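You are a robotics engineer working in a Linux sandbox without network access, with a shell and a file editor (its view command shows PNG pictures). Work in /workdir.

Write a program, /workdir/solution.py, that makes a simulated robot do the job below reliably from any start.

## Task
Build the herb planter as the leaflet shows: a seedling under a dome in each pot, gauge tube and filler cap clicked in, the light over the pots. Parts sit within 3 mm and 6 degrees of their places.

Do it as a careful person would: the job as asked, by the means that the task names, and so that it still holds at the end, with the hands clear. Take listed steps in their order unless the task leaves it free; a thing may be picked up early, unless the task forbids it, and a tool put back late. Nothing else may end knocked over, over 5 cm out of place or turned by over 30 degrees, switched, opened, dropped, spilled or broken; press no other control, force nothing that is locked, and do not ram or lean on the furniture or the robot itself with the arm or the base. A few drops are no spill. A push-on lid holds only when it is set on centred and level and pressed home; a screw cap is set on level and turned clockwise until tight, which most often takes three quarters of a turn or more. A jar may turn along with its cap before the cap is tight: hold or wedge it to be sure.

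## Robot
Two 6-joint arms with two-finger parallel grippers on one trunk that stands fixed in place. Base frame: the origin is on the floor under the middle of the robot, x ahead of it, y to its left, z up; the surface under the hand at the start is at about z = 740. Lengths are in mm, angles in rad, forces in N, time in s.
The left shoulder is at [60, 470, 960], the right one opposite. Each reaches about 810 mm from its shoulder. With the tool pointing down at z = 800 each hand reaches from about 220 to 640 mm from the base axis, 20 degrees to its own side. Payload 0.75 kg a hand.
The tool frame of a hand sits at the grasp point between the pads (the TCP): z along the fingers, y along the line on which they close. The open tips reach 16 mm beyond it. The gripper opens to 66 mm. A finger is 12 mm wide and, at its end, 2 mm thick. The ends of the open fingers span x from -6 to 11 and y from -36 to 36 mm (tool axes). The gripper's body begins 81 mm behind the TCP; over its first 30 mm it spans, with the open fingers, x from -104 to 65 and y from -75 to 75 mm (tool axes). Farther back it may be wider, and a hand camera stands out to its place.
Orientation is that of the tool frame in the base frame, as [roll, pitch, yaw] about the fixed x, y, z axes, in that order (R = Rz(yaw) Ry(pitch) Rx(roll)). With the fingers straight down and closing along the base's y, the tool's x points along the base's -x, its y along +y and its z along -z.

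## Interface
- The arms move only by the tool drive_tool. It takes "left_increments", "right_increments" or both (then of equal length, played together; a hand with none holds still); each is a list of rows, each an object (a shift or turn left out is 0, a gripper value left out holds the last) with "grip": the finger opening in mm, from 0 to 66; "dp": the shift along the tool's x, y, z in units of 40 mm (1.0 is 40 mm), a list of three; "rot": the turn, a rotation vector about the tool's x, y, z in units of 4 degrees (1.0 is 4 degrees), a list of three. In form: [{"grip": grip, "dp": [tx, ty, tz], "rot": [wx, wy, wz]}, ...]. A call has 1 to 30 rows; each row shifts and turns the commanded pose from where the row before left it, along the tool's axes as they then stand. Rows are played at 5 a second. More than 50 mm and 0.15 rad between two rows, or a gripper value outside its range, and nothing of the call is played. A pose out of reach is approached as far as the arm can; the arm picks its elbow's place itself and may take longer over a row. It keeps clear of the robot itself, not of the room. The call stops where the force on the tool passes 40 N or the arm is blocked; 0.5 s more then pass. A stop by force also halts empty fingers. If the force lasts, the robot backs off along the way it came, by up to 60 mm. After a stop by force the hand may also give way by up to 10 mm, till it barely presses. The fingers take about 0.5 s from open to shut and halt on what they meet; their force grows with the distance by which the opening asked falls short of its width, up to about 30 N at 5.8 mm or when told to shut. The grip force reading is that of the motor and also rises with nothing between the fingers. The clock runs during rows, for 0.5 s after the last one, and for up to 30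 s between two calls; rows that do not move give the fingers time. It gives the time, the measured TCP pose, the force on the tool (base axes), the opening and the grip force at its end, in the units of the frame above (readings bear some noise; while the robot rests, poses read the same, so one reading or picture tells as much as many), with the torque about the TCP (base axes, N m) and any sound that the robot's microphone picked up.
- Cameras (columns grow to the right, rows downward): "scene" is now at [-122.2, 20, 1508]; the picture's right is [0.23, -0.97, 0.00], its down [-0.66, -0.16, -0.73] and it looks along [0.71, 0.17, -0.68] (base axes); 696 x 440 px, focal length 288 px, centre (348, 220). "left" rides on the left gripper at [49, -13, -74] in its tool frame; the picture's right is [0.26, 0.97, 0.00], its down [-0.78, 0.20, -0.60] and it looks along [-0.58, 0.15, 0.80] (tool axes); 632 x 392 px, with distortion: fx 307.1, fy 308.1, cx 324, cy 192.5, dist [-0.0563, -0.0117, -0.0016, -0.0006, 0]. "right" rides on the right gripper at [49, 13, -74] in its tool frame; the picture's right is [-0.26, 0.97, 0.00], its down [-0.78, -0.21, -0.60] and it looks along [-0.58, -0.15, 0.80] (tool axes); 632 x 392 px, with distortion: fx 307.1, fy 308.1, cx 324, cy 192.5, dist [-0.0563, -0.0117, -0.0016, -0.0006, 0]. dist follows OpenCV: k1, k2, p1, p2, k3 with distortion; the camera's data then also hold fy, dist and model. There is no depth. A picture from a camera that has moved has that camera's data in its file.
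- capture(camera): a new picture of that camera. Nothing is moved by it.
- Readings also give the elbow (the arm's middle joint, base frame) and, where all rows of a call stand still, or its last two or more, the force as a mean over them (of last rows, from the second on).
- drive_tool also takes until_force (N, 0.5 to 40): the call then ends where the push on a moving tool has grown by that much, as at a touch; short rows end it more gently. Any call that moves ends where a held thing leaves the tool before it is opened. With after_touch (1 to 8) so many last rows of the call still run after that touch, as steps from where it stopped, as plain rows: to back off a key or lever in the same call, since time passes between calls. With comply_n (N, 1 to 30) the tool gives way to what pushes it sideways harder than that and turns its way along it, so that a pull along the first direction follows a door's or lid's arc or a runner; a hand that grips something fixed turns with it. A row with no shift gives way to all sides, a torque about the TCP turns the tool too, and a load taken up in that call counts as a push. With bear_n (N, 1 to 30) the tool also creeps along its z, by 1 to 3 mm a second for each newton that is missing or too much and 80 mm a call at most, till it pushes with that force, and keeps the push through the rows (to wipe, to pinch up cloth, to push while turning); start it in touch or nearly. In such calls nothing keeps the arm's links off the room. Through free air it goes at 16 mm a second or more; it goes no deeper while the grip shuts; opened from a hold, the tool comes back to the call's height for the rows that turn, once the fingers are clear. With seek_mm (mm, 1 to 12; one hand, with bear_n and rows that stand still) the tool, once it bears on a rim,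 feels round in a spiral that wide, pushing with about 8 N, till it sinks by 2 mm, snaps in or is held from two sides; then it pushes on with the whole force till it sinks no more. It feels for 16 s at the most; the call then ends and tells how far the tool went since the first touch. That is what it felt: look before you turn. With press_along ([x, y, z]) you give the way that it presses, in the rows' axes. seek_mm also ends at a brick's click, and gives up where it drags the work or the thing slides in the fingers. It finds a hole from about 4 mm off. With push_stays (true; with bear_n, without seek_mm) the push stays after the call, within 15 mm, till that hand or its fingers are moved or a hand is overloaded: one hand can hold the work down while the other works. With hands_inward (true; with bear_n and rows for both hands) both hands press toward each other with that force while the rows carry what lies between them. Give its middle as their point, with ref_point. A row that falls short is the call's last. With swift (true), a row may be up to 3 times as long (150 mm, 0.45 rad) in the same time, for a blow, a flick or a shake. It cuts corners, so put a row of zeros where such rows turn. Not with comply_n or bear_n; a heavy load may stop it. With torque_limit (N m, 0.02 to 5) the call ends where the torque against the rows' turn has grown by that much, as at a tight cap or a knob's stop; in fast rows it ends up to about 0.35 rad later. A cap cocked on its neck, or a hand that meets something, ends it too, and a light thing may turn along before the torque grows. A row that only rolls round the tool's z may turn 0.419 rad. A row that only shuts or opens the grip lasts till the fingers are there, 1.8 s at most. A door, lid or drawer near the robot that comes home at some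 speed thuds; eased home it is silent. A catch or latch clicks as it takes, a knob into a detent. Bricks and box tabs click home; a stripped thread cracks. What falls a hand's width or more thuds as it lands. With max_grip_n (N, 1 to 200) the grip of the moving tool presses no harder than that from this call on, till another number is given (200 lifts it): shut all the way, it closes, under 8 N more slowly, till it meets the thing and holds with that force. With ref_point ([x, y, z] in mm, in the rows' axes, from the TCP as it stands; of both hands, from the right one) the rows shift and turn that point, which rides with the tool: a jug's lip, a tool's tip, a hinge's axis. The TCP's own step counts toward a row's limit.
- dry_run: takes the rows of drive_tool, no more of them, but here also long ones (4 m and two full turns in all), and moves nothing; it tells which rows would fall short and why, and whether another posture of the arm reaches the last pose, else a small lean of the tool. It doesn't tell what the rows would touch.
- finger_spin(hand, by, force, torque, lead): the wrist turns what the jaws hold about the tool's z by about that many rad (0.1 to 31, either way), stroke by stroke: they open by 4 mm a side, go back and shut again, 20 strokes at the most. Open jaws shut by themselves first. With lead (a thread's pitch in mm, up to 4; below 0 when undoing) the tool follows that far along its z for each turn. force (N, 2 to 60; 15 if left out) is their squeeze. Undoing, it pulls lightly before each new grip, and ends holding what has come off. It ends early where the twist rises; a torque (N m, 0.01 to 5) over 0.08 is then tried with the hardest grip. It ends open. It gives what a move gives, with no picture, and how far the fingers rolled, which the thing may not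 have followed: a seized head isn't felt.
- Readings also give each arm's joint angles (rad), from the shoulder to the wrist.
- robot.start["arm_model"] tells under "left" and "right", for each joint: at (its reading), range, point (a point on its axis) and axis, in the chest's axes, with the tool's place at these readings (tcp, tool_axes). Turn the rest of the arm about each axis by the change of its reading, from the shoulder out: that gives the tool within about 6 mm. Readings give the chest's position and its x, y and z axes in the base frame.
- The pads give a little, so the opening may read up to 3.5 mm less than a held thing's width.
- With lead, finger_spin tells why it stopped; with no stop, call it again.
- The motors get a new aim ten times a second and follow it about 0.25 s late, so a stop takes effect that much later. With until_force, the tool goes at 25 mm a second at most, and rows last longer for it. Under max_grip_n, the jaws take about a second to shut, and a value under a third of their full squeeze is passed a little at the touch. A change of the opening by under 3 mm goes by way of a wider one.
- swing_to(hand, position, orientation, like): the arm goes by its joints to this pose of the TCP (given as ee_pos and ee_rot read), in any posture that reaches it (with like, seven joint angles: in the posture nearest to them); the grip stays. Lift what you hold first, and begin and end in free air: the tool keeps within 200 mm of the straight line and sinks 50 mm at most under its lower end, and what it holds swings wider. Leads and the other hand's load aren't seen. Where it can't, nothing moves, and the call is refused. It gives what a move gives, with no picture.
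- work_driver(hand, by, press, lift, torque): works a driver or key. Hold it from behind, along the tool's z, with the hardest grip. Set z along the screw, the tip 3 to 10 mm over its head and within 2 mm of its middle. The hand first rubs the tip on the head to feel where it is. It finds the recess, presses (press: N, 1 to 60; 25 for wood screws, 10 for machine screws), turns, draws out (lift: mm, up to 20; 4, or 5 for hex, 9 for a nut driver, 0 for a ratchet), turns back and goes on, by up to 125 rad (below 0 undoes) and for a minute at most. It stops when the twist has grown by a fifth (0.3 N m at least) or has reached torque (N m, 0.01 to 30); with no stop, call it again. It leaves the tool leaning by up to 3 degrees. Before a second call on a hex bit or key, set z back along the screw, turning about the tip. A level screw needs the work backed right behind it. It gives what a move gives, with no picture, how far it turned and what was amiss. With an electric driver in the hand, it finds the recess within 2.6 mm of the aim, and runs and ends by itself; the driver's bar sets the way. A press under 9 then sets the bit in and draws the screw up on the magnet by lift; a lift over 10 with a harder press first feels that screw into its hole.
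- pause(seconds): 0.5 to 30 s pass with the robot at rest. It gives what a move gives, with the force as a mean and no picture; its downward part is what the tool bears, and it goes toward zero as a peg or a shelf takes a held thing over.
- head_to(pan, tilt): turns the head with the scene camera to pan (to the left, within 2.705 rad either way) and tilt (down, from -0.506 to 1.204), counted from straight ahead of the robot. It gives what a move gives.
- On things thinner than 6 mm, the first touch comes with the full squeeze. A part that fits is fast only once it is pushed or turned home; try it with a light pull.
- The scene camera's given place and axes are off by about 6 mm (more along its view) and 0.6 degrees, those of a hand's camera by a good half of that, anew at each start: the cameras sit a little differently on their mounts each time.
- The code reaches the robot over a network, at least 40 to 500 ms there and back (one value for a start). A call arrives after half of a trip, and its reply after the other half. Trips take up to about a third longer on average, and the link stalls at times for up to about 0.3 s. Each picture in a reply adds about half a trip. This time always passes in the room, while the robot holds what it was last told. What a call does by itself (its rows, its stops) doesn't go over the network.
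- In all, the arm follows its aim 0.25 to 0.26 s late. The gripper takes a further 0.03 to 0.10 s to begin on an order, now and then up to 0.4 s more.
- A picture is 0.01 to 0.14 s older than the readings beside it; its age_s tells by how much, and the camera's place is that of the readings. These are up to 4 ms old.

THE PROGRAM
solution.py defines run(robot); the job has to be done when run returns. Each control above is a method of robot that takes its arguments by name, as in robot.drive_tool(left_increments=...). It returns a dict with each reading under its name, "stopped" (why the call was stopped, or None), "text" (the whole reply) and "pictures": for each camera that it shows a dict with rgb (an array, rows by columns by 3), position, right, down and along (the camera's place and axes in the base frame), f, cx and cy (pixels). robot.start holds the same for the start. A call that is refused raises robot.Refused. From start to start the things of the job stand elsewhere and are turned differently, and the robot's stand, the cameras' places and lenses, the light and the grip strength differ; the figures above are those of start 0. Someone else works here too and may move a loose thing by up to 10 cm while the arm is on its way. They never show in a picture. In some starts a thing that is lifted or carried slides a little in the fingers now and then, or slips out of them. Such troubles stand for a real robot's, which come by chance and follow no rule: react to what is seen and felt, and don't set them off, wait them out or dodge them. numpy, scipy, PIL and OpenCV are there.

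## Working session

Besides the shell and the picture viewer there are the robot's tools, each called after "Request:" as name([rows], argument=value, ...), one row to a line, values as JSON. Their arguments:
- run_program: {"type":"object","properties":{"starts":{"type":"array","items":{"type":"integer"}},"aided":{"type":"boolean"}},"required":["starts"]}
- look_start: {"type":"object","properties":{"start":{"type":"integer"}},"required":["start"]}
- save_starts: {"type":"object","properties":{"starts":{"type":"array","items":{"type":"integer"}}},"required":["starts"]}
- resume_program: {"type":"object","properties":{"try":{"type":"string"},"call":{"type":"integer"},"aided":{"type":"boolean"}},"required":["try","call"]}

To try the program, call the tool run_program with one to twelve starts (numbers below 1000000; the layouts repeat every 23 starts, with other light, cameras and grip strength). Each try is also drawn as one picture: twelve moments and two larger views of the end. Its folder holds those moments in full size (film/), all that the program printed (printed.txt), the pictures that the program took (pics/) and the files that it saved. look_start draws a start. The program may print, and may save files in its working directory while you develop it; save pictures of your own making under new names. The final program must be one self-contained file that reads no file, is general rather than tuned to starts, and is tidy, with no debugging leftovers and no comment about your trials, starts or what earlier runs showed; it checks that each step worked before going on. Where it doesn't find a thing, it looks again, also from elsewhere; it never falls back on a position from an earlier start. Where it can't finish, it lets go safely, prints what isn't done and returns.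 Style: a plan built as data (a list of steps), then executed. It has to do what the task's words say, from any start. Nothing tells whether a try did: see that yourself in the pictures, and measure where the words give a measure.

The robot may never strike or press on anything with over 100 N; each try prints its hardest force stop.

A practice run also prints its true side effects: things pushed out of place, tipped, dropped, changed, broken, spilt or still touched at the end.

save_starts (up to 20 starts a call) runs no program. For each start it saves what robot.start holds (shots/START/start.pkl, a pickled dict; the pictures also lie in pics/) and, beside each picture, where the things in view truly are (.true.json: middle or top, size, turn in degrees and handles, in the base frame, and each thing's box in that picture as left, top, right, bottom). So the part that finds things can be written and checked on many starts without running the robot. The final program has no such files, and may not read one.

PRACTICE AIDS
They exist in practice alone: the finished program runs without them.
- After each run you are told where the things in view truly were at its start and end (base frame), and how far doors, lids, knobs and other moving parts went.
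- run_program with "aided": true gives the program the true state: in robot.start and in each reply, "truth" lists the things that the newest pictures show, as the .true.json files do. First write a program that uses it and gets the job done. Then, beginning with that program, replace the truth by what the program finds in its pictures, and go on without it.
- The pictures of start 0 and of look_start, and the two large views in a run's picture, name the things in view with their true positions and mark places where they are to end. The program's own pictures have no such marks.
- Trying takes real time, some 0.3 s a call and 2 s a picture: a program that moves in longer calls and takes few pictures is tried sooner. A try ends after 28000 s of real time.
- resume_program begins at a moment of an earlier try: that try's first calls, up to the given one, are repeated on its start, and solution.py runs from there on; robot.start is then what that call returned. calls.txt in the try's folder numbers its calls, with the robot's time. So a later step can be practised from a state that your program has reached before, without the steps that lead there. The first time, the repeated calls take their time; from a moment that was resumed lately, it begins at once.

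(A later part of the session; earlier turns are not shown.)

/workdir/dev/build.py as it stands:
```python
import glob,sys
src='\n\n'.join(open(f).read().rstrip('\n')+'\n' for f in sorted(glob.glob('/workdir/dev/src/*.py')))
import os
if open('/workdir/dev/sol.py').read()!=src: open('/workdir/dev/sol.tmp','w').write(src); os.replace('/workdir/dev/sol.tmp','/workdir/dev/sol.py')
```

```bash
cd /workdir/dev; ls; wc -l src/*.py
```

```text
__pycache__
b1.py
b2.py
bench.py
build.py
cache_worlds.py
deckfit.py
design.py
dims.py
dv.py
ed.py
ends.py
exp.py
final.py
final_037.py
harness.py
kin0.py
mock.py
mon.sh
mosaic.py
plan_draw.py
plot.py
psim.py
pv.py
rel.py
rv.py
rv2.py
rv3.py
show.py
slides.py
sm.sh
sol.py
src
src_old1
src_old10
src_old11
src_old2
src_old3
src_old4
src_old5
src_old6
src_old7
src_old8
src_old9
stub.py
sv.py
t1.py
t10.py
t11.py
t111.py
t111b.py
t111c.py
t111d.py
t12.py
t13.py
t14.py
t15.py
t16.py
t17.py
t18.py
t19.py
t2.py
t20.py
t21.py
t22.py
t23.py
t24.py
t3.py
t30.py
t31.py
t32.py
t33.py
t4.py
t40.py
t41.py
t5.py
t50.py
t51.py
t52.py
t53.py
t54.py
t6.py
t60.py
t61.py
t62.py
t63.py
t7.py
t74.py
t75.py
t76.py
t8.py
t88.py
t88b.py
t9.py
t99.py
t99b.py
t99c.py
tcol.py
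tout.py
tr.sh
unused.py
vis.py
vs.py
vstat.py
worlds
xlib.py
    28 src/00_head.py
    80 src/10_geometry.py
   147 src/20_shapes.py
    53 src/25_parts.py
    82 src/30_kinematics.py
   337 src/40_vision.py
   193 src/50_search.py
   259 src/60_world.py
   197 src/70_arm.py
    19 src/75_plan.py
   330 src/80_planning.py
   432 src/90_build.py
  2157 total
```

```bash
cd /workdir/dev; python build.py; cat src/00_head.py src/10_geometry.py src/20_shapes.py src/25_parts.py src/30_kinematics.py
```

```text
"""Builds the herb planter of the leaflet with two arms.

The robot surveys the table, calibrates its arms on what it sees, and then works through PLAN.
Every part is a small solid model that is fitted to the edges in the hand cameras' pictures: before
it is gripped, while it is held, and after it is set down. Lengths are in mm and angles in rad.
"""
import contextlib
import copy
import functools
import itertools
import math
import re
from collections import namedtuple

import cv2
import numpy as np
from scipy import ndimage
from scipy.spatial.transform import Rotation

cv2.setNumThreads(1)

DEG = math.pi / 180
TABLE = 740.0
UP = np.array([0.0, 0.0, 1.0])


class Trouble(Exception):
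    """Something did not go as planned, so the step has to be taken up anew."""
# ---------------------------------------------------------------- geometry

def turn(vector):
    return cv2.Rodrigues(np.asarray(vector, float))[0]


def turn_of(rotation):
    return Rotation.from_matrix(rotation[:3, :3]).as_rotvec()


def frame(position=(0, 0, 0), rotation=None):
    pose = np.eye(4)
    pose[:3, 3] = position
    if rotation is not None:
        pose[:3, :3] = rotation
    return pose


def turned(x=0.0, y=0.0, z=0.0):
    return frame(rotation=turn((x, y, z)))


def upright(x, y, z, yaw=0.0):
    return frame((x, y, z), turn((0, 0, yaw)))


def raised(pose, height):
    return frame((0, 0, height)) @ pose


def invert(pose):
    return frame(-pose[:3, 3] @ pose[:3, :3], pose[:3, :3].T)


def carry(pose, points):
    return np.asarray(points) @ pose[:3, :3].T + pose[:3, 3]


def motion(step):
    """The pose for a small step: a rotation vector and a shift."""
    return frame(step[3:6], turn(step[:3]))


def motions(steps):
    poses = np.tile(np.eye(4), (len(steps), 1, 1))
    poses[:, :3, :3] = Rotation.from_rotvec(steps[:, :3]).as_matrix()
    poses[:, :3, 3] = steps[:, 3:6]
    return poses


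def step_of(pose):
    return np.r_[turn_of(pose), pose[:3, 3]]


def adjoint(pose):
    """Takes a small step from the pose's axes to the base axes."""
    rotation, result = pose[:3, :3], np.zeros((6, 6))
    result[:3, :3] = result[3:, 3:] = rotation
    result[3:, :3] = np.cross(pose[:3, 3], rotation.T).T
    return result


def yaw_of(pose):
    return math.atan2(pose[1, 0], pose[0, 0])


def tilt_of(pose):
    return math.acos(np.clip(pose[2, 2], -1, 1))


def wrapped(angle, period=2 * math.pi):
    return (angle + period / 2) % period - period / 2


def length(vector):
    return float(np.linalg.norm(vector))


def lattice(*axes):
    return np.stack(np.meshgrid(*axes, indexing="ij"), -1).reshape(-1, len(axes)).astype(float)
# ---------------------------------------------------------------- solid models

class Prism(namedtuple("Prism", "z0 z1 r0 r1 x y hx hy hole")):
    """An upright rectangle of half sides hx, hy, grown by a radius that runs from r0 to r1."""

    def distance(self, points):
        z = points[..., 2]
        qx, qy = np.abs(points[..., 0] - self.x) - self.hx, np.abs(points[..., 1] - self.y) - self.hy
        side = np.hypot(np.maximum(qx, 0), np.maximum(qy, 0)) + np.minimum(np.maximum(qx, qy), 0)
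        side -= self.r0 + (self.r1 - self.r0) * np.clip((z - self.z0) / (self.z1 - self.z0), 0, 1)
        if self.hole:
            return np.maximum(side, self.z0 - z)
        end = np.maximum(self.z0 - z, z - self.z1)
        return np.hypot(np.maximum(side, 0), np.maximum(end, 0)) + np.minimum(np.maximum(side, end), 0)

    def ring(self, z, radius):
        """Points round the outline at one height, with the stretch of edge that each stands for."""
        spacing = float(np.clip((max(self.hx, self.hy) + radius) / 8, 2.0, 7.0))
        points, spans = [], []
        for k, (sx, sy) in enumerate(((1, 1), (-1, 1), (-1, -1), (1, -1))):
            corner = np.array([self.x + sx * self.hx, self.y + sy * self.hy])
            count = round(radius * math.pi / 2 / spacing)
            for angle in (k + (np.arange(count) + 0.5) / max(count, 1)) * math.pi / 2:
                out = np.array([math.cos(angle), math.sin(angle)])
                points.append(corner + radius * out)
                spans.append(np.array([-out[1], out[0]]) * radius * math.pi / 2 / count)
            out = np.array([math.cos((k + 1) * math.pi / 2), math.sin((k + 1) * math.pi / 2)])
            side = np.array([-out[1], out[0]]) * 2 * (self.hy if k % 2 else self.hx)
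            count = round(length(side) / spacing)
            for share in (np.arange(count) + 0.5) / max(count, 1):
                points.append(corner + radius * out + share * side)
                spans.append(side / count)
        return np.c_[points, np.full(len(points), z)], np.c_[spans, np.zeros(len(spans))]

    def sides(self, eye):
        """Points on the upright edges, or on the contour lines, as seen from the eye."""
        height = self.z1 - self.z0
        count = max(1, round(height / 4))
        shares = (np.arange(count)[:, None] + 0.5) / count
        signs = ((1, 1), (-1, 1), (-1, -1), (1, -1)) if self.hx or self.hy else ((0, 0),)
        for sx, sy in signs:
            corner = np.array([self.x + sx * self.hx, self.y + sy * self.hy])
            outs = [np.zeros(2)]
            if self.r1:
                way = eye[:2] - corner
                ratio = (self.r0 + (self.r1 - self.r0) * (eye[2] - self.z0) / height) / max(length(way), 1e-6)
                angles = [math.atan2(way[1], way[0]) + s * math.acos(ratio) for s in (1, -1) if abs(ratio) < 1]
                outs = [np.array([math.cos(a), math.sin(a)]) for a in angles]
            for out in outs:
                if out[0] * sx >= 0 and out[1] * sy >= 0:
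                    line = np.r_[(self.r1 - self.r0) * out, height]
                    yield np.r_[corner + self.r0 * out, self.z0] + shares * line, np.tile(line / count, (count, 1))


def disc(z0, z1, r0, r1=None, at=(0, 0), hole=False):
    return Prism(z0, z1, r0, r0 if r1 is None else r1, *at, 0, 0, hole)


def block(z0, z1, hx, hy, corner=0, at=(0, 0), hole=False):
    return Prism(z0, z1, corner, corner, *at, hx - corner, hy - corner, hole)


class Shape:
    """A part, standing on z = 0: prisms added or cut out in turn, and marks of known colour.

    sharp is the share of its edges that pictures show, grain the step of a search for it, and period
    the turn in degrees after which it looks the same. Hidden prisms are obstacles without clear edges.
    """

    def __init__(self, name, prisms, marks, sharp=0.87, grain=3.0, period=360, clear=False, hidden=(), lines=()):
        self.name, self.drawn, self.prisms = name, list(prisms), list(prisms) + list(hidden)
        self.sharp, self.grain, self.period, self.clear = sharp, grain, period * DEG, clear
        self.marks = [(colour, np.array(points, float)) for colour, points in marks]
        solids = [p for p in self.prisms if not p.hole]
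        reach = np.array([[p.hx + max(p.r0, p.r1), p.hy + max(p.r0, p.r1)] for p in solids])
        middles = np.array([[p.x, p.y] for p in solids])
        self.low = np.r_[(middles - reach).min(0), min(p.z0 for p in solids)]
        self.high = np.r_[(middles + reach).max(0), max(p.z1 for p in solids)]
        self.middle = (self.low + self.high) / 2
        self.radius = length(self.high - self.middle)
        self.round = not any(p.hx or p.hy or p.x or p.y for p in self.drawn)
        rings = [p.ring(z, r) for p in self.drawn for z, r in ((p.z0, p.r0), (p.z1, p.r1))]
        rings += [disc(0, 1, r).ring(z, r) for z, r in lines]
        points, spans = (np.vstack(part) for part in zip(*rings))
        keep = np.zeros(len(points), bool)
        keep[np.unique(points.round(1), axis=0, return_index=True)[1]] = True
        keep &= np.abs(self.distance(points)) < 0.3
        self.ring_points, self.ring_spans = points[keep], spans[keep]

    def distance(self, points):
        result = np.full(points.shape[:-1], np.inf)
        for prism in self.prisms:
            own = prism.distance(points)
            result = np.maximum(result, -own) if prism.hole else np.minimum(result, own)
        return result

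    def blocks(self, points, eye, depth=0.3):
        """Which of the points the shape hides from the eye, all in its own frame."""
        ways = eye - points
        spans = np.linalg.norm(ways, axis=1)
        ways = ways / spans[:, None] + 1e-9
        a, b = (self.low - points) / ways, (self.high - points) / ways
        gone, end = np.maximum(np.minimum(a, b).max(1), 0), np.minimum(np.maximum(a, b).min(1), spans)
        hidden, live, least = np.zeros(len(points), bool), np.flatnonzero(gone < end), 0.7
        while len(live):
            gap = self.distance(points[live] + gone[live, None] * ways[live])
            hidden[live[gap < -depth]] = True
            gone[live] += np.maximum(gap, least)
            live, least = live[(gap >= -depth) & (gone[live] < end[live])], least * 1.15
        return hidden

    def edges(self, eye):
        """Points on the edges that the shape shows to the eye, and the stretch of edge at each."""
        parts = [(self.ring_points, self.ring_spans)] + [side for p in self.drawn for side in p.sides(eye)]
        points, spans = (np.vstack(part) for part in zip(*parts))
        if self.clear:
            return points, spans
        shown = ~self.blocks(points, eye) & (self.distance(points) < 0.3)
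        return points[shown], spans[shown]

    def skin(self):
        """Points spread over the surface, for collision checks."""
        rings = []
        for p in (p for p in self.prisms if not p.hole):
            for share in np.linspace(0, 1, 2 + int((p.z1 - p.z0) / 18)):
                rings.append(p.ring(p.z0 + share * (p.z1 - p.z0), p.r0 + share * (p.r1 - p.r0))[0][::3])
        return np.vstack(rings)

    def stances(self):
        """The attitudes in which the shape can rest on a table, standing first."""
        angles = np.arange(0, 361) * 0.5 * DEG
        ways = np.array([np.sin(angles), 0 * angles, -np.cos(angles)])
        depths = (self.skin @ ways).max(0)
        heights = depths - self.skin.mean(0) @ ways
        resting = np.flatnonzero(heights == ndimage.minimum_filter1d(heights, 25, mode="mirror"))
        return [frame((-self.middle[2] * ways[0, i], 0, depths[i])) @ turned(y=angles[i]) for i in resting]


def circle(z, radius, count=6, at=(0, 0)):
    angles = np.arange(count) * 2 * math.pi / count
    return np.c_[at[0] + radius * np.cos(angles), at[1] + radius * np.sin(angles), np.full(count, z)]


def border(z, hx, hy):
    return block(0, 1, hx, hy).ring(z, 0)[0][::5]
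# ---------------------------------------------------------------- the parts

HOLES = [(x, -22.0) for x in (-108.0, -36.0, 36.0, 108.0)]
GAUGE, FILLER, SOCKET = (112.0, 38.0), (-112.0, 38.0), (0.0, 40.0)
PLATE = 14.0

TROUGH = Shape(
    "trough",
    [block(0, 60, 149.9, 63.9, 8), block(4.3, 60, 147.1, 61.1, 5.2, hole=True),
     disc(4.3, 42.5, 12.3, at=GAUGE), disc(4.3, 42.5, 9.4, at=GAUGE, hole=True)],
    [("green", np.r_[border(8, 140, 54), border(54, 145, 59)])], sharp=0.8, grain=18)
DECK = Shape(
    "deck",
    [block(9.5, PLATE, 150, 64, 9), *(disc(9.5, PLATE, 21.25, at=at, hole=True) for at in HOLES),
     disc(PLATE, 20.1, 12.8, at=GAUGE), disc(9.5, 20.1, 9.4, at=GAUGE, hole=True),
     disc(PLATE, 20.1, 16.3, at=FILLER), disc(9.5, 20.1, 12.85, at=FILLER, hole=True),
     block(PLATE, 38.5, 12.7, 12.7, at=SOCKET), block(PLATE, 38.5, 8.35, 8.35, at=SOCKET, hole=True)],
    [("white", np.r_[lattice(np.linspace(-140, 140, 9), (-54, 10), [PLATE]), lattice((-70, -40, 40, 70), (36, 54), [PLATE])]),
     ("not white", np.vstack([circle(PLATE - 2, 9, 3, at) for at in HOLES]))], grain=13)
POT = Shape(
    "pot",
    [disc(0, 42.7, 15.2, 20.9), disc(42.7, 53, 24.7), disc(2, 46, 13.5, 18.8, hole=True), disc(46, 53, 21.85, hole=True)],
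    [("dark", np.r_[circle(8, 12), circle(30, 15), circle(48, 20)])], sharp=0.68, grain=4)
SEEDLING = Shape(
    "seedling", [disc(0, 56.3, 13.4, 16.2)],
    [("dark", np.r_[circle(6, 9), circle(25, 11)]), ("green", circle(67, 4))], grain=4, hidden=[disc(64, 71, 9)])
DOME = Shape(
    "dome", [disc(0, 30.1, 20.8, 21.4), disc(30.1, 42.7, 21.4, 9.65)], [("pale", circle(20, 12))], clear=True)
TUBE = Shape(
    "gauge tube", [disc(0, 7.6, 8.9), disc(7.6, 10.1, 11.95), disc(10.1, 59.2, 8.5)],
    [("pale", np.r_[circle(9, 8, 4), circle(57, 3, 3)])], sharp=0.72,
    lines=[(z + side, 8.55) for z in (28.6, 40.6, 52.6) for side in (-0.5, 0.5)])
CAP = Shape("filler cap", [disc(0, 8, 12.2), disc(8, 18.3, 17.2)], [("orange", np.r_[circle(15, 13), circle(15, 4, 3)])])
FLOAT = Shape(
    "float", [disc(0, 23.3, 8.65), disc(23.3, 88.3, 2.75)],
    [("red", lattice([0], [0], np.linspace(44, 84, 6))), ("pale", circle(10, 4, 4))])
POST = Shape("post", [block(0, 130, 8, 8)], [("pale", lattice([0], [0], np.linspace(10, 125, 8)))], grain=4, period=90)
LAMP = Shape(
    "lamp",
    [block(0, 26.5, 12.8, 12.8), block(3, 13.1, 8.9, 17.3, at=(0, -30)), block(0, 13, 109.8, 14.75, at=(0, -62))],
    [("white", np.r_[lattice(np.linspace(-100, 100, 9), [-62], [13]), lattice([0], (-40, -26), [13]), circle(26, 6, 4)]),
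     ("not white", lattice((-90, -50, 50, 90), (-90, -32), [0]))], grain=10)
TRAY = Shape(
    "tray", [block(0, 11.8, 161.8, 128.5, 12.4), block(4, 11.8, 159.8, 126.5, 10.4, hole=True)],
    [("not blue", border(8, 148, 115)), ("blue", border(0, 176, 143))], sharp=0.62, grain=18, period=180)
LEAFLET = Shape(
    "leaflet", [block(0, 301, 0.4, 210.8)],
    [("not blue", lattice([0], np.linspace(-195, 195, 7), (15, 60))), ("not dark", lattice([0], np.linspace(0, -195, 6), [280])),
     ("blue", np.r_[lattice([0], (-230, 230), (15, 50, 90)), lattice([-20], np.linspace(-195, 195, 6), [-14])])],
    grain=14, period=70, hidden=[block(0, 296, 25, 205, at=(25, 0))])
LEAFLET.stances = [raised(turned(y=30.3 * DEG), 4.6)]
DECK.stances = TROUGH.stances = LAMP.stances = TRAY.stances = [np.eye(4)]
STOCK = {TROUGH: 1, LEAFLET: 1, DECK: 1, LAMP: 1, TRAY: 2, POT: 4, SEEDLING: 4, CAP: 1, FLOAT: 1, POST: 1, DOME: 4, TUBE: 1}
# ---------------------------------------------------------------- kinematics

SHOULDER = {"left": np.array([60.0, 470.0, 960.0]), "right": np.array([60.0, -470.0, 960.0])}
SENSE = {"left": -1, "right": 1}
UPPER_ARM, FOREARM, HAND = np.array([60.0, 0.0, 300.0]), 300.0, 199.8
DOWN = frame(rotation=np.diag([-1.0, 1.0, -1.0]))


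def tool_pose(position, heading, tilt=0.0):
    """The fingers point down, leaning by tilt toward the heading; the camera rides at the rear."""
    return upright(*position, heading) @ turned(y=-tilt) @ DOWN


def forward(side, joints):
    """The tool's pose, and each joint's axis as a unit step in the base frame."""
    links = (SHOULDER[side], 0 * UP, UPPER_ARM, FOREARM * UP, 0 * UP, 0 * UP)
    roll, pitch = SENSE[side] * UP, np.array([0.0, 1.0, 0.0])
    pose, axes = np.eye(4), []
    for link, axis, angle in zip(links, (roll, pitch, pitch, roll, pitch, roll), joints):
        pose = pose @ frame(link, turn(axis * angle))
        way = pose[:3, :3] @ axis
        axes.append(np.r_[way, np.cross(pose[:3, 3], way)])
    return pose @ frame(HAND * UP), np.array(axes).T


def inverse(side, poses):
    """Joint angles (elbow up, wrist bent down) for one pose or an array of them."""
    wrist = poses[..., :3, 3] - HAND * poses[..., :3, 2] - SHOULDER[side]
    span, upper = np.linalg.norm(wrist, axis=-1), length(UPPER_ARM)
    waist = np.arctan2(wrist[..., 1], wrist[..., 0])
    lean = np.arctan2(np.hypot(wrist[..., 0], wrist[..., 1]), wrist[..., 2])
    first = lean - np.arccos(np.clip((upper**2 + span**2 - FOREARM**2) / (2 * upper * span), -1, 1))
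    second = lean + np.arccos(np.clip((FOREARM**2 + span**2 - upper**2) / (2 * FOREARM * span), -1, 1))
    shoulder = first - math.atan2(UPPER_ARM[0], UPPER_ARM[2])
    cw, sw, cs, ss = np.cos(waist), np.sin(waist), np.cos(second), np.sin(second)
    forearm = np.stack([np.stack(row, -1) for row in ((cw * cs, sw * cs, -ss), (-sw, cw, 0 * cw), (cw * ss, sw * ss, cs))], -2)
    rest, sense = forearm @ poses[..., :3, :3], SENSE[side]
    return np.stack([sense * waist, shoulder, second - shoulder, sense * np.arctan2(rest[..., 1, 2], rest[..., 0, 2]),
                     np.arccos(np.clip(rest[..., 2, 2], -1, 1)), sense * np.arctan2(rest[..., 2, 1], -rest[..., 2, 0])], -1)


class Calibration:
    """How an arm truly differs from its readings: joint offsets, sag, and how it and its camera are mounted."""

    SPREAD = np.r_[np.array([1.2, 0.5, 0.5, 2.5, 2.5, 2.5, 0.3, 0.4, 0.2]) * DEG,
                   [0.35 * DEG] * 3, 5.0, 3.0, 2.0, [0.15 * DEG] * 3, [0.3] * 3]

    def __init__(self, side, given_mount):
        self.side, self.values, self.stand = side, np.zeros(len(self.SPREAD)), frame(SHOULDER[side])
        self.given_mount = self.seen_mount = given_mount

    @property
    def mount(self):
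        return self.seen_mount @ motion(self.values[15:])

    def basis(self, reading):
        """The joint angles at a read pose, and how the offsets and the sag add to each."""
        joints = inverse(self.side, reading)
        elbow = joints[1] + math.atan2(UPPER_ARM[0], UPPER_ARM[2])
        out = reading[:2, 2] @ (math.cos(joints[0]), SENSE[self.side] * math.sin(joints[0]))
        fore = math.sin(joints[1] + joints[2])
        basis = np.eye(6, 9)
        basis[1, 6] = math.sin(elbow) + 0.7 * fore + 0.2 * out - 1.3
        basis[2, 7] = fore + 0.3 * out - 0.9
        basis[4, 8] = out
        return joints, basis

    def true_pose(self, reading):
        joints, basis = self.basis(reading)
        bent = forward(self.side, joints + basis @ self.values[:9])[0] @ invert(forward(self.side, joints)[0])
        return self.stand @ motion(self.values[9:15]) @ invert(self.stand) @ bent @ reading

    def reading_for(self, pose):
        reading = pose
        for _ in range(4):
            reading = pose @ invert(self.true_pose(reading)) @ reading
        return reading

    def slopes(self, reading, camera):
        """How the camera's pose moves with each of the values."""
        joints, basis = self.basis(reading)
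        return np.c_[forward(self.side, joints + basis @ self.values[:9])[1] @ basis, adjoint(self.stand), adjoint(camera)]
```

```bash
cd /workdir/dev; cat src/75_plan.py src/90_build.py
```

```text
# ---------------------------------------------------------------- the plan

# A step sets one part on the part of an earlier step; seat is its pose in that part's frame. The other lengths are
# heights over the seat: at clear it is free of everything, at entry it meets a narrow rim, and where there is no such
# rim it is let go at drop and centres itself. A part that clicks is pressed till the click is heard. Within slack
# (sideways, up, and lean in degrees) a part that the pictures show near its seat counts as being in it.
Step = namedtuple("Step", "name shape on seat clear entry drop clicks slack", defaults=(0, 0, False, (3.5, 4.4, 6.5)))

PLAN = [
    Step("deck", DECK, "trough", upright(0, 0, 52), clear=11, entry=8, slack=(7, 3.5, 1.4)),
    Step("float", FLOAT, "deck", upright(*GAUGE, -47), clear=68, entry=67),
    Step("filler cap", CAP, "deck", upright(*FILLER, 12.1), clear=9, entry=8, clicks=True, slack=(3.5, 7, 6.5)),
    Step("gauge tube", TUBE, "deck", upright(*GAUGE, 12.5), clear=30, entry=7.6, clicks=True, slack=(3.5, 7, 6.5)),
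    *(Step(f"pot {n}", POT, "deck", upright(*at, -29), clear=44, drop=5) for n, at in enumerate(HOLES, 1)),
    *(Step(f"seedling {n}", SEEDLING, f"pot {n}", upright(0, 0, 3), clear=51, drop=16) for n in range(1, 5)),
    *(Step(f"dome {n}", DOME, f"pot {n}", upright(0, 0, 45), clear=30, entry=8) for n in range(1, 5)),
    Step("post", POST, "deck", upright(*SOCKET, PLATE), clear=25, entry=24.5),
    Step("lamp", LAMP, "post", upright(0, 0, 107), clear=24, entry=23),
]
# ---------------------------------------------------------------- doing the job

# Where each hand looks from at first: x, y toward the other side, z, heading and tilt in degrees.
SURVEY = {
    "right": [(350, 0, 980, 40, 10), (370, -110, 1000, 110, -15), (460, -70, 980, 70, 15), (320, -80, 1000, 10, -15),
              (260, -210, 1030, 10, -10), (500, -170, 990, 70, 0), (470, -290, 980, -40, -10), (540, -370, 980, 40, -10),
              (440, -530, 1010, 110, -15), (370, -400, 1030, 20, -25)],
    "left": [(310, -180, 1040, 10, -20), (320, -50, 990, 10, -10), (400, -100, 980, 70, 10), (440, -140, 1010, 130, -25),
             (410, -360, 1050, 30, -25), (540, -440, 1020, -50, -20), (450, -450, 990, -30, -15), (400, -380, 980, -85, 5)]}
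PARKED = (170, -560, 1020, -30, 0)
HEAD = [(0.0, 0.85), (0.25, 0.75), (-0.25, 0.75)]
TRIES = 12
IN_HAND = np.array([1.5 * DEG, 4 * DEG, 1.0 * DEG, 2.0, 0.4, 2.0])


def sided(side, x, y, z, heading, tilt):
    return tool_pose((x, SENSE[side] * y, z), SENSE[side] * heading * DEG, tilt * DEG)


class Builder:
    def __init__(self, robot):
        self.robot, self.world, self.sounds = robot, World(), []
        self.arms = [Arm(robot, side, self.sounds) for side in SURVEY]
        self.head_poses = itertools.cycle(HEAD)

    # ------------------------------------------------------------ moving and looking

    def park(self, arm):
        parked = sided(arm.side, *PARKED)
        if length(arm.miss(parked)) > 60:
            arm.follow(find_way(arm, self.world, parked, arm.gap, 0))

    def go(self, arm, goal, gap=None):
        if goal is None:
            raise Trouble(f"the {arm.side} hand has no place to look from")
        for other in self.arms:
            if other is not arm:
                self.park(other)
        arm.follow(find_way(arm, self.world, goal, max(gap or 0, arm.gap)), gap)
        arm.heed(goal, 0)

    def look_round(self, point):
        """Pictures from three sides of all that lies round a point."""
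        arm, views = next(arm for arm in self.arms if arm.side == nearest_side(point)), []
        out, points = point - SHOULDER[arm.side], circle(point[2], 65, 8, point)
        for swing in (-80, 0, 80):
            like = tool_pose(point, math.atan2(out[1], out[0]) + swing * DEG)
            self.go(arm, find_outlook(arm, self.world, points, like, (290, 330, 380)), OPEN)
            if all(length((arm.pose - view.tool)[:3, 3]) > 12 for view in views):
                views.append(arm.look())
        return views

    def find_lost(self):
        """Looks for what is lost: close by, all over the table, and then for fainter likenesses. Tells if all is found."""
        world = self.world
        while world.lost:
            thing = world.lost[0]
            last = world.ground(thing.middle[None])[0]
            spots = [spot for spot in world.spots(190, 30) if length(spot - SHOULDER[nearest_side(spot)]) < 830]
            spots.sort(key=lambda spot: length(spot - last))
            for bar, point in itertools.product((ALIKE, ALIKE - 0.4), [last, *spots]):
                world.review(self.look_round(point + 20 * UP), point, bar)
                if thing not in world.lost:
                    break
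            else:
                print(f"The {thing.shape.name} is nowhere to be seen.")
                return False
        return True

    def confirm(self, view, thing, shift=8.0, close=False):
        """Makes sure that a thing is where it is thought to be. From close by, a dark one shows few edges."""
        world, before = self.world, thing.pose
        seen = world.refit([view], thing, shift).rating > SEEN or (close and world.coloured([view], thing, "dark", "green") > 0.8)
        if not seen or np.abs(carry(thing.pose, thing.shape.skin) - carry(before, thing.shape.skin)).max() > shift + 6:
            world.move(thing, before)
            world.lose(thing)
            raise Trouble(f"the {thing.shape.name} is not where it was")

    def fit_load(self, arm, view):
        """Finds how the load sits between the fingers: as it was gripped, or else wherever it has slid to."""
        fits = []
        for hold, spread in ((arm.gripped, IN_HAND), (arm.hold, IN_HAND * (2, 4, 2, 4, 1, 4))):
            if not fits or fits[0].rating < SURE:
                arm.load.pose = view.tool @ hold
                fits.append(best_fit(arm.load, [view], self.world.things, spread, view.tool))
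        fit = fits[-1] if fits[-1].rating > fits[0].rating + 0.1 else fits[0]
        fit.update()
        arm.hold = invert(view.tool) @ arm.load.pose
        return fit

    def look_at(self, arm, thing, like, points=None):
        """A picture of a thing, or of some points of it, from close by."""
        points = carry(thing.pose, thing.shape.skin[::5] if points is None else points)
        distances = np.array([150, 190, 240]) + 0.6 * np.ptp(points, axis=0).max()
        self.go(arm, find_outlook(arm, self.world, points, like, distances, [thing]))
        return arm.look()

    def peek(self, arm, guide, seat, clear):
        """A tool pose with the load near its seat, from which the camera has a good view of the guide."""
        tool, view, rated = raised(seat, clear + 30) @ invert(arm.hold), copy.copy(arm.view), []
        view.gap, view.layers = arm.gap, {}
        ahead, side = np.cross(tool[:3, 1], UP), tool[:3, 1] * (1, 1, 0)
        size = 30 + arm.load.shape.radius / 3
        load, others = Thing(arm.load.shape, tool), self.world.without(arm.load)
        for back, across, up in lattice((-1, 0, 1, 2), (-2, -1, 0, 1, 2), (0, 0.8)) * size:
            pose = frame(across * side - back * ahead + up * UP) @ tool
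            load.pose = pose @ arm.hold
            points = np.vstack([carry(pose, hand_points(arm.gap)[0]), carry(load.pose, load.shape.skin)])
            if strain(arm, pose) < np.inf and room_for(points, others).min() > 14:
                view.reading = arm.calibration.reading_for(pose)
                view.update()
                outline = Outline(view, guide, others + [load])
                if len(outline.points) > 10:
                    doubt = outline.doubt(raised(seat, clear)[:3, 3]) + 10 / len(outline.points)
                    rated.append((doubt + length([back, across, up]) / (12 * size), pose))
        return min(rated, key=lambda pair: pair[0], default=(0, tool))[1]

    # ------------------------------------------------------------ handling

    def pick(self, route):
        arm, thing, grip = route.arm, route.thing, route.grip
        thing.pose = route.start
        self.confirm(self.look_at(arm, thing, thing.pose @ route.grasp, circle(0, 12) + grip.at), thing)
        above = carry(thing.pose, thing.shape.skin)[:, 2].max() - carry(thing.pose, grip.at)[2] + 20
        self.go(arm, raised(thing.pose @ route.grasp, above + 4), min(grip.width + 15, OPEN))
        arm.nudge(thing.pose @ route.grasp, above)
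        self.confirm(arm.look(), thing, 3.0, close=thing.shape in (POT, SEEDLING))
        tool = thing.pose @ route.grasp
        arm.settle(tool, above - 7, 2.0)
        arm.lower(tool, 0, 1.5)
        arm.grip(0)
        if not -4.5 < arm.gap - grip.width < 2.5:
            arm.grip(max(arm.gap, grip.width) + 10)
            self.world.lose(thing)
            raise Trouble(f"the fingers missed the {thing.shape.name}")
        arm.load, arm.width, arm.hold = thing, arm.gap, invert(arm.pose) @ thing.pose
        arm.hold[1, 3] -= carry(arm.hold, grip.at)[1]
        arm.gripped, arm.route = arm.hold, route
        if thing.shape is not TROUGH:
            arm.rise(30)

    def release(self, arm):
        """Lets go and rises. Fingers that meet a rim as they open close again a little, so as not to catch in it."""
        thing, grip, arm.load = arm.load, arm.route.grip, None
        if thing.shape is TROUGH:
            thing.pose = upright(*thing.pose[:2, 3], TABLE, yaw_of(thing.pose))
        arm.grip(grip.width + grip.play)
        if arm.gap < grip.width + grip.play - 2:
            arm.grip(grip.width + 2.5)
        arm.rise(min(60, carry(thing.pose, thing.shape.skin)[:, 2].max() - arm.pose[2, 3] + 30))
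        arm.reset()

    def put_down(self, arm, end):
        thing = arm.load
        self.go(arm, raised(end, 20) @ invert(arm.hold))
        self.fit_load(arm, arm.look())
        arm.nudge(end @ invert(arm.hold), 16)
        arm.lower(end @ invert(arm.hold), 6, 3.0)
        arm.ease(arm.touch(5), 2)
        self.release(arm)
        thing.pose = frame(thing.pose[:3, 3] * (1, 1, 0) + end[2, 3] * UP, end[:3, :3])

    def slide(self, arm, end):
        trough, tool = arm.load, end @ invert(arm.hold)
        arm.follow(raised(glide(trough.pose, end), 8) @ invert(arm.hold), pace=8)
        arm.ease(arm.command_for(tool), 4)
        arm.ease(arm.reading, 3)
        self.release(arm)
        self.confirm(self.look_at(arm, trough, tool), trough, 30.0)

    def fit_lean(self, views, guide):
        """The post has play in its socket, so what goes on it has to follow its lean."""
        if guide.shape is POST:
            best_fit(guide, views, self.world.things, spread_of(0.3, 0.3, 1.0, 1.0))

    def sight(self, arm, step, seat, first=False):
        """Looks at the load and at the planter, and gives the tool's pose for a seat in its guide's frame."""
        view, guide = arm.look(), self.world.built[step.on]
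        self.fit_load(arm, view)
        if first:
            self.confirm(view, self.world.base, 3.0)
        else:
            self.world.refit([view], self.world.base, 1.0, 90)
        self.fit_lean([view], guide)
        return guide.pose @ seat @ invert(arm.hold)

    def insert(self, step, route):
        arm, guide = route.arm, self.world.built[step.on]
        seat = invert(guide.pose) @ raised(route.end, -step.drop)
        self.go(arm, self.peek(arm, guide if step.shape is LAMP else self.world.base, guide.pose @ seat, step.clear))
        tool = self.sight(arm, step, seat, first=True)
        self.go(arm, raised(tool, step.clear + 16))
        for aside in (0 * UP, 0 * UP, *circle(0, 2.5 if step.shape is DECK else 1.2, 5)[[0, 2, 4, 1, 3]]):
            arm.nudge(tool, step.clear + 10)
            tool = self.sight(arm, step, seat)
            if self.seat(arm, step, frame(aside) @ tool):
                break
            arm.rise(step.clear + 16 - arm.miss(tool)[2])
        else:
            raise Trouble(f"the {step.name} does not go into its seat")
        self.release(arm)
        route.thing.pose = guide.pose @ seat

    def seat(self, arm, step, tool):
        """Brings the load down into its seat, and tells whether it got there. It is pressed hard only in the hole."""
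        if step.entry < step.clear - 5:
            arm.settle(tool, step.clear + 4, 1.5)
            arm.lower(tool, *((step.drop + 12, 1.8) if step.drop else (step.entry + 4.5, 0.7)))
        else:
            arm.settle(tool, step.entry + 4.5, 0.7)
        if step.drop:
            arm.lower(tool, step.drop)
            return True

        rest, gentle = arm.touch(step.entry + 5), np.clip(200 / length(arm.hold[:3, 3]), 3, 8)
        log("touched", arm.miss(tool))
        for force in (gentle, 8):
            miss = arm.miss(tool)
            if miss[2] < 3.5 or self.clicked(step) or length(miss[:2]) > 6 or (force > gentle and miss[2] > step.entry - 3.5):
                break
            rest = arm.press(rest, force)
            log("pressed", force, arm.miss(tool))
            if 8 < arm.miss(tool)[2] < miss[2] - 4:
                arm.ease(rest, 4)
                rest = arm.touch(arm.miss(tool)[2])
                log("touched on", arm.miss(tool))
        height = arm.miss(tool)[2]
        arm.ease(rest, 4)
        log("rested", arm.miss(tool))
        return self.clicked(step) or min(height, arm.miss(tool)[2]) < (step.entry - 2 if step.clicks else 3.5)

    def clicked(self, step):
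        """Whether the last that was heard of a step's catch is its snap."""
        seats = seats_on(self.world.built["trough"].pose)
        catches = {other.name: seats[other.name][:3, 3] for other in PLAN if other.clicks}
        own = [sound for sound, place in self.sounds if min(catches, key=lambda name: length(catches[name] - place)) == step.name]
        return own[-1:] == ["snap"]

    def press_home(self, step):
        """Presses on a part's top with the shut fingertips, harder and harder till it clicks."""
        thing = self.world.built[step.name]
        route = find_route(self.arms, self.world.without(thing), thing, thing.pose @ turns_of(thing.shape))
        if not route:
            raise Trouble(f"no hand reaches the {step.name}")
        arm, attitude = route.arm, (route.start @ route.grasp)[:3, :3]
        poke = invert(thing.pose) @ frame(carry(thing.pose, thing.shape.high * UP), attitude) @ frame((-6, 0, -TIP))
        self.go(arm, raised(thing.pose @ poke, 34), 2)
        arm.nudge(thing.pose @ poke, 26)
        self.confirm(arm.look(), self.world.base, 3.0)
        arm.settle(thing.pose @ poke, 14, 1.5)
        rest = arm.touch(14)
        log("poked", arm.miss(thing.pose @ poke))
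        for force in (10, 16, 22, 28):
            rest = arm.press(rest, force)
            log("pressed", force, arm.miss(thing.pose @ poke))
            if self.clicked(step):
                break
        arm.ease(rest, 4)
        arm.rise(30)
        arm.reset()
        self.check(step, thing, arm)

    def faulty(self, views, parts):
        """The steps whose parts the pictures do not show in their seats, each with its part's rating."""
        world, faults = self.world, {}
        world.refit(views, world.base, 3.0)
        for step, thing in parts:
            self.fit_lean(views, world.built[step.on])
            rating, sits = world.fit_seated(views, step, thing)
            if not sits:
                faults[step.name] = rating
        return faults

    def verify(self, views, parts):
        """Counts the parts as built in, unless closer looks too show them out of their seats."""
        world, faults = self.world, self.faulty(views, parts)
        for step, thing in parts:
            if step.name in faults:
                thing.pose = world.built[step.on].pose @ step.seat
                fault = self.faulty(self.look_round(thing.middle), [(step, thing)])
                if fault:
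                    world.built.pop(step.name, None)
                    if fault[step.name] < SURE:
                        world.lose(thing)
                    raise Trouble(f"the {step.name} is not in its seat")
            world.built[step.name] = thing

    def check(self, step, thing, arm):
        """Counts the part that an arm has just left as built in, if its click was heard or a look shows it in its seat."""
        if self.clicked(step):
            self.world.built[step.name] = thing
        else:
            self.verify([self.look_at(arm, thing, arm.pose)], [(step, thing)])

    def free_hands(self):
        """Gets the hands clear after a trouble, setting down what they still hold."""
        for arm in self.arms:
            if arm.load:
                with contextlib.suppress(Trouble):
                    arm.drive([], rest=3)
            if arm.emptied:
                self.world.lose(arm.load)
                arm.load = None
            if arm.load and (arm.load.shape is TROUGH or length((arm.load.pose - arm.route.end)[:3, 3]) < 6):
                self.world.lose(arm.load)
                self.release(arm)
            elif arm.reading[2, 3] < 960:
                arm.rise(40)
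                arm.reset()
            if arm.load:
                self.put_down(arm, find_rest(arm, self.world))

    # ------------------------------------------------------------ the steps

    def survey(self):
        """Looks the table over with the head and both hands."""
        self.world, views = World(), []
        for arm in self.arms:
            arm.calibration = Calibration(arm.side, arm.calibration.given_mount)
            arm.follow([sided(arm.side, *PARKED)], OPEN)
        pan, tilt = next(self.head_poses)
        self.robot.head_to(pan=pan, tilt=tilt)
        overview = View(self.robot.capture(camera="scene")["pictures"]["scene"])
        for arm in self.arms:
            for spot in SURVEY[arm.side]:
                arm.follow([sided(arm.side, *spot)])
                views.append(arm.look())
            arm.follow([sided(arm.side, *PARKED)])
        self.world.calibrate(overview, views)
        self.world.take_stock([overview, *views])
        return True

    def site_trough(self):
        """Makes one move toward having the trough within good reach, and tells whether it is there."""
        route = find_siting_move(self.arms, self.world)
        if route:
            show_route(route)
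            self.pick(route)
            (self.slide if route.thing.shape is TROUGH else self.put_down)(route.arm, route.end)
        return route is None

    def bring(self, step):
        """Moves a part for a step: into its seat, to where it can be taken better, or out of the seat's way."""
        world = self.world
        seat = world.built[step.on].pose @ step.seat
        there = [thing for thing in world.loose(*GRIPS) if thing.distance(carry(seat, step.shape.skin)).min() < 2]
        parts = there[:1] or world.loose(step.shape)
        if there and there[0].shape is not step.shape:
            route = cheapest(routes_aside(self.arms, world, there[0], [nearest_side(there[0].middle)]))
        else:
            ends = raised(seat, step.drop) @ turns_of(step.shape)
            route = find_move(self.arms, world, parts, ends, step.clear + 16 - step.drop)
        if not route:
            for part in parts:
                world.lose(part)
            raise Trouble(f"no grasp takes the {step.name} to its seat")
        show_route(route)
        self.pick(route)
        if route.final:
            self.insert(step, route)
            self.check(step, route.thing, route.arm)
        else:
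            self.put_down(route.arm, route.end)

    def done(self, step):
        return step.name in self.world.built and (self.clicked(step) or not step.clicks)

    def advance(self, step):
        """Makes one move toward a step, and tells whether the step is done."""
        if step.name not in self.world.built:
            self.bring(step)
        elif not self.done(step):
            self.press_home(step)
        return self.done(step)

    def in_order(self):
        """The plan's steps; of like ones, those first that lie farthest from the arm on the parts' side."""
        for shape, steps in itertools.groupby(PLAN, lambda step: step.shape):
            shoulder = SHOULDER[nearest_side(np.mean([thing.middle for thing in self.world.all(shape) or [self.world.base]], 0))]
            seats = seats_on(self.world.built["trough"].pose)
            yield from sorted(steps, key=lambda step: -length(seats[step.name][:3, 3] - shoulder))

    def inspect(self):
        """Looks once more at the outer parts of the finished planter."""
        built = self.world.built
        parts = [(step, built[step.name]) for step in PLAN if step.name in built and step.shape in (DOME, LAMP)]
        self.verify(self.look_round(built["deck"].middle + 30 * UP), parts)
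        return True

    def withdraw(self):
        self.free_hands()
        for arm in self.arms:
            self.park(arm)
        return True

    def work(self, move, *arguments):
        """Repeats a move till it tells that it is done, clearing up after each trouble."""
        troubled = False
        for _ in range(TRIES):
            try:
                if troubled:
                    self.free_hands()
                    troubled = False
                if move != self.withdraw and not self.find_lost():
                    break
                if move(*arguments):
                    return True
            except (Trouble, self.robot.Refused) as trouble:
                print(f"Trying again, since {trouble}.")
                log("TROUBLE", trouble)
                troubled = True
        return False

    def undone(self):
        return [step.name for step in PLAN if not self.done(step)]

    def build(self):
        """Works through the plan, and once more if the last look finds fault with a part."""
        for _ in range(2):
            if not all(self.work(self.advance, step) for step in self.in_order()):
                break
            if self.work(self.inspect) and not self.undone():
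                break


def run(robot):
    builder = Builder(robot)
    if builder.work(builder.survey):
        builder.work(builder.site_trough)
        builder.build()
    builder.work(builder.withdraw)
    print("Not done: " + ", ".join(builder.undone()) if builder.undone() else "The planter is built.")
```

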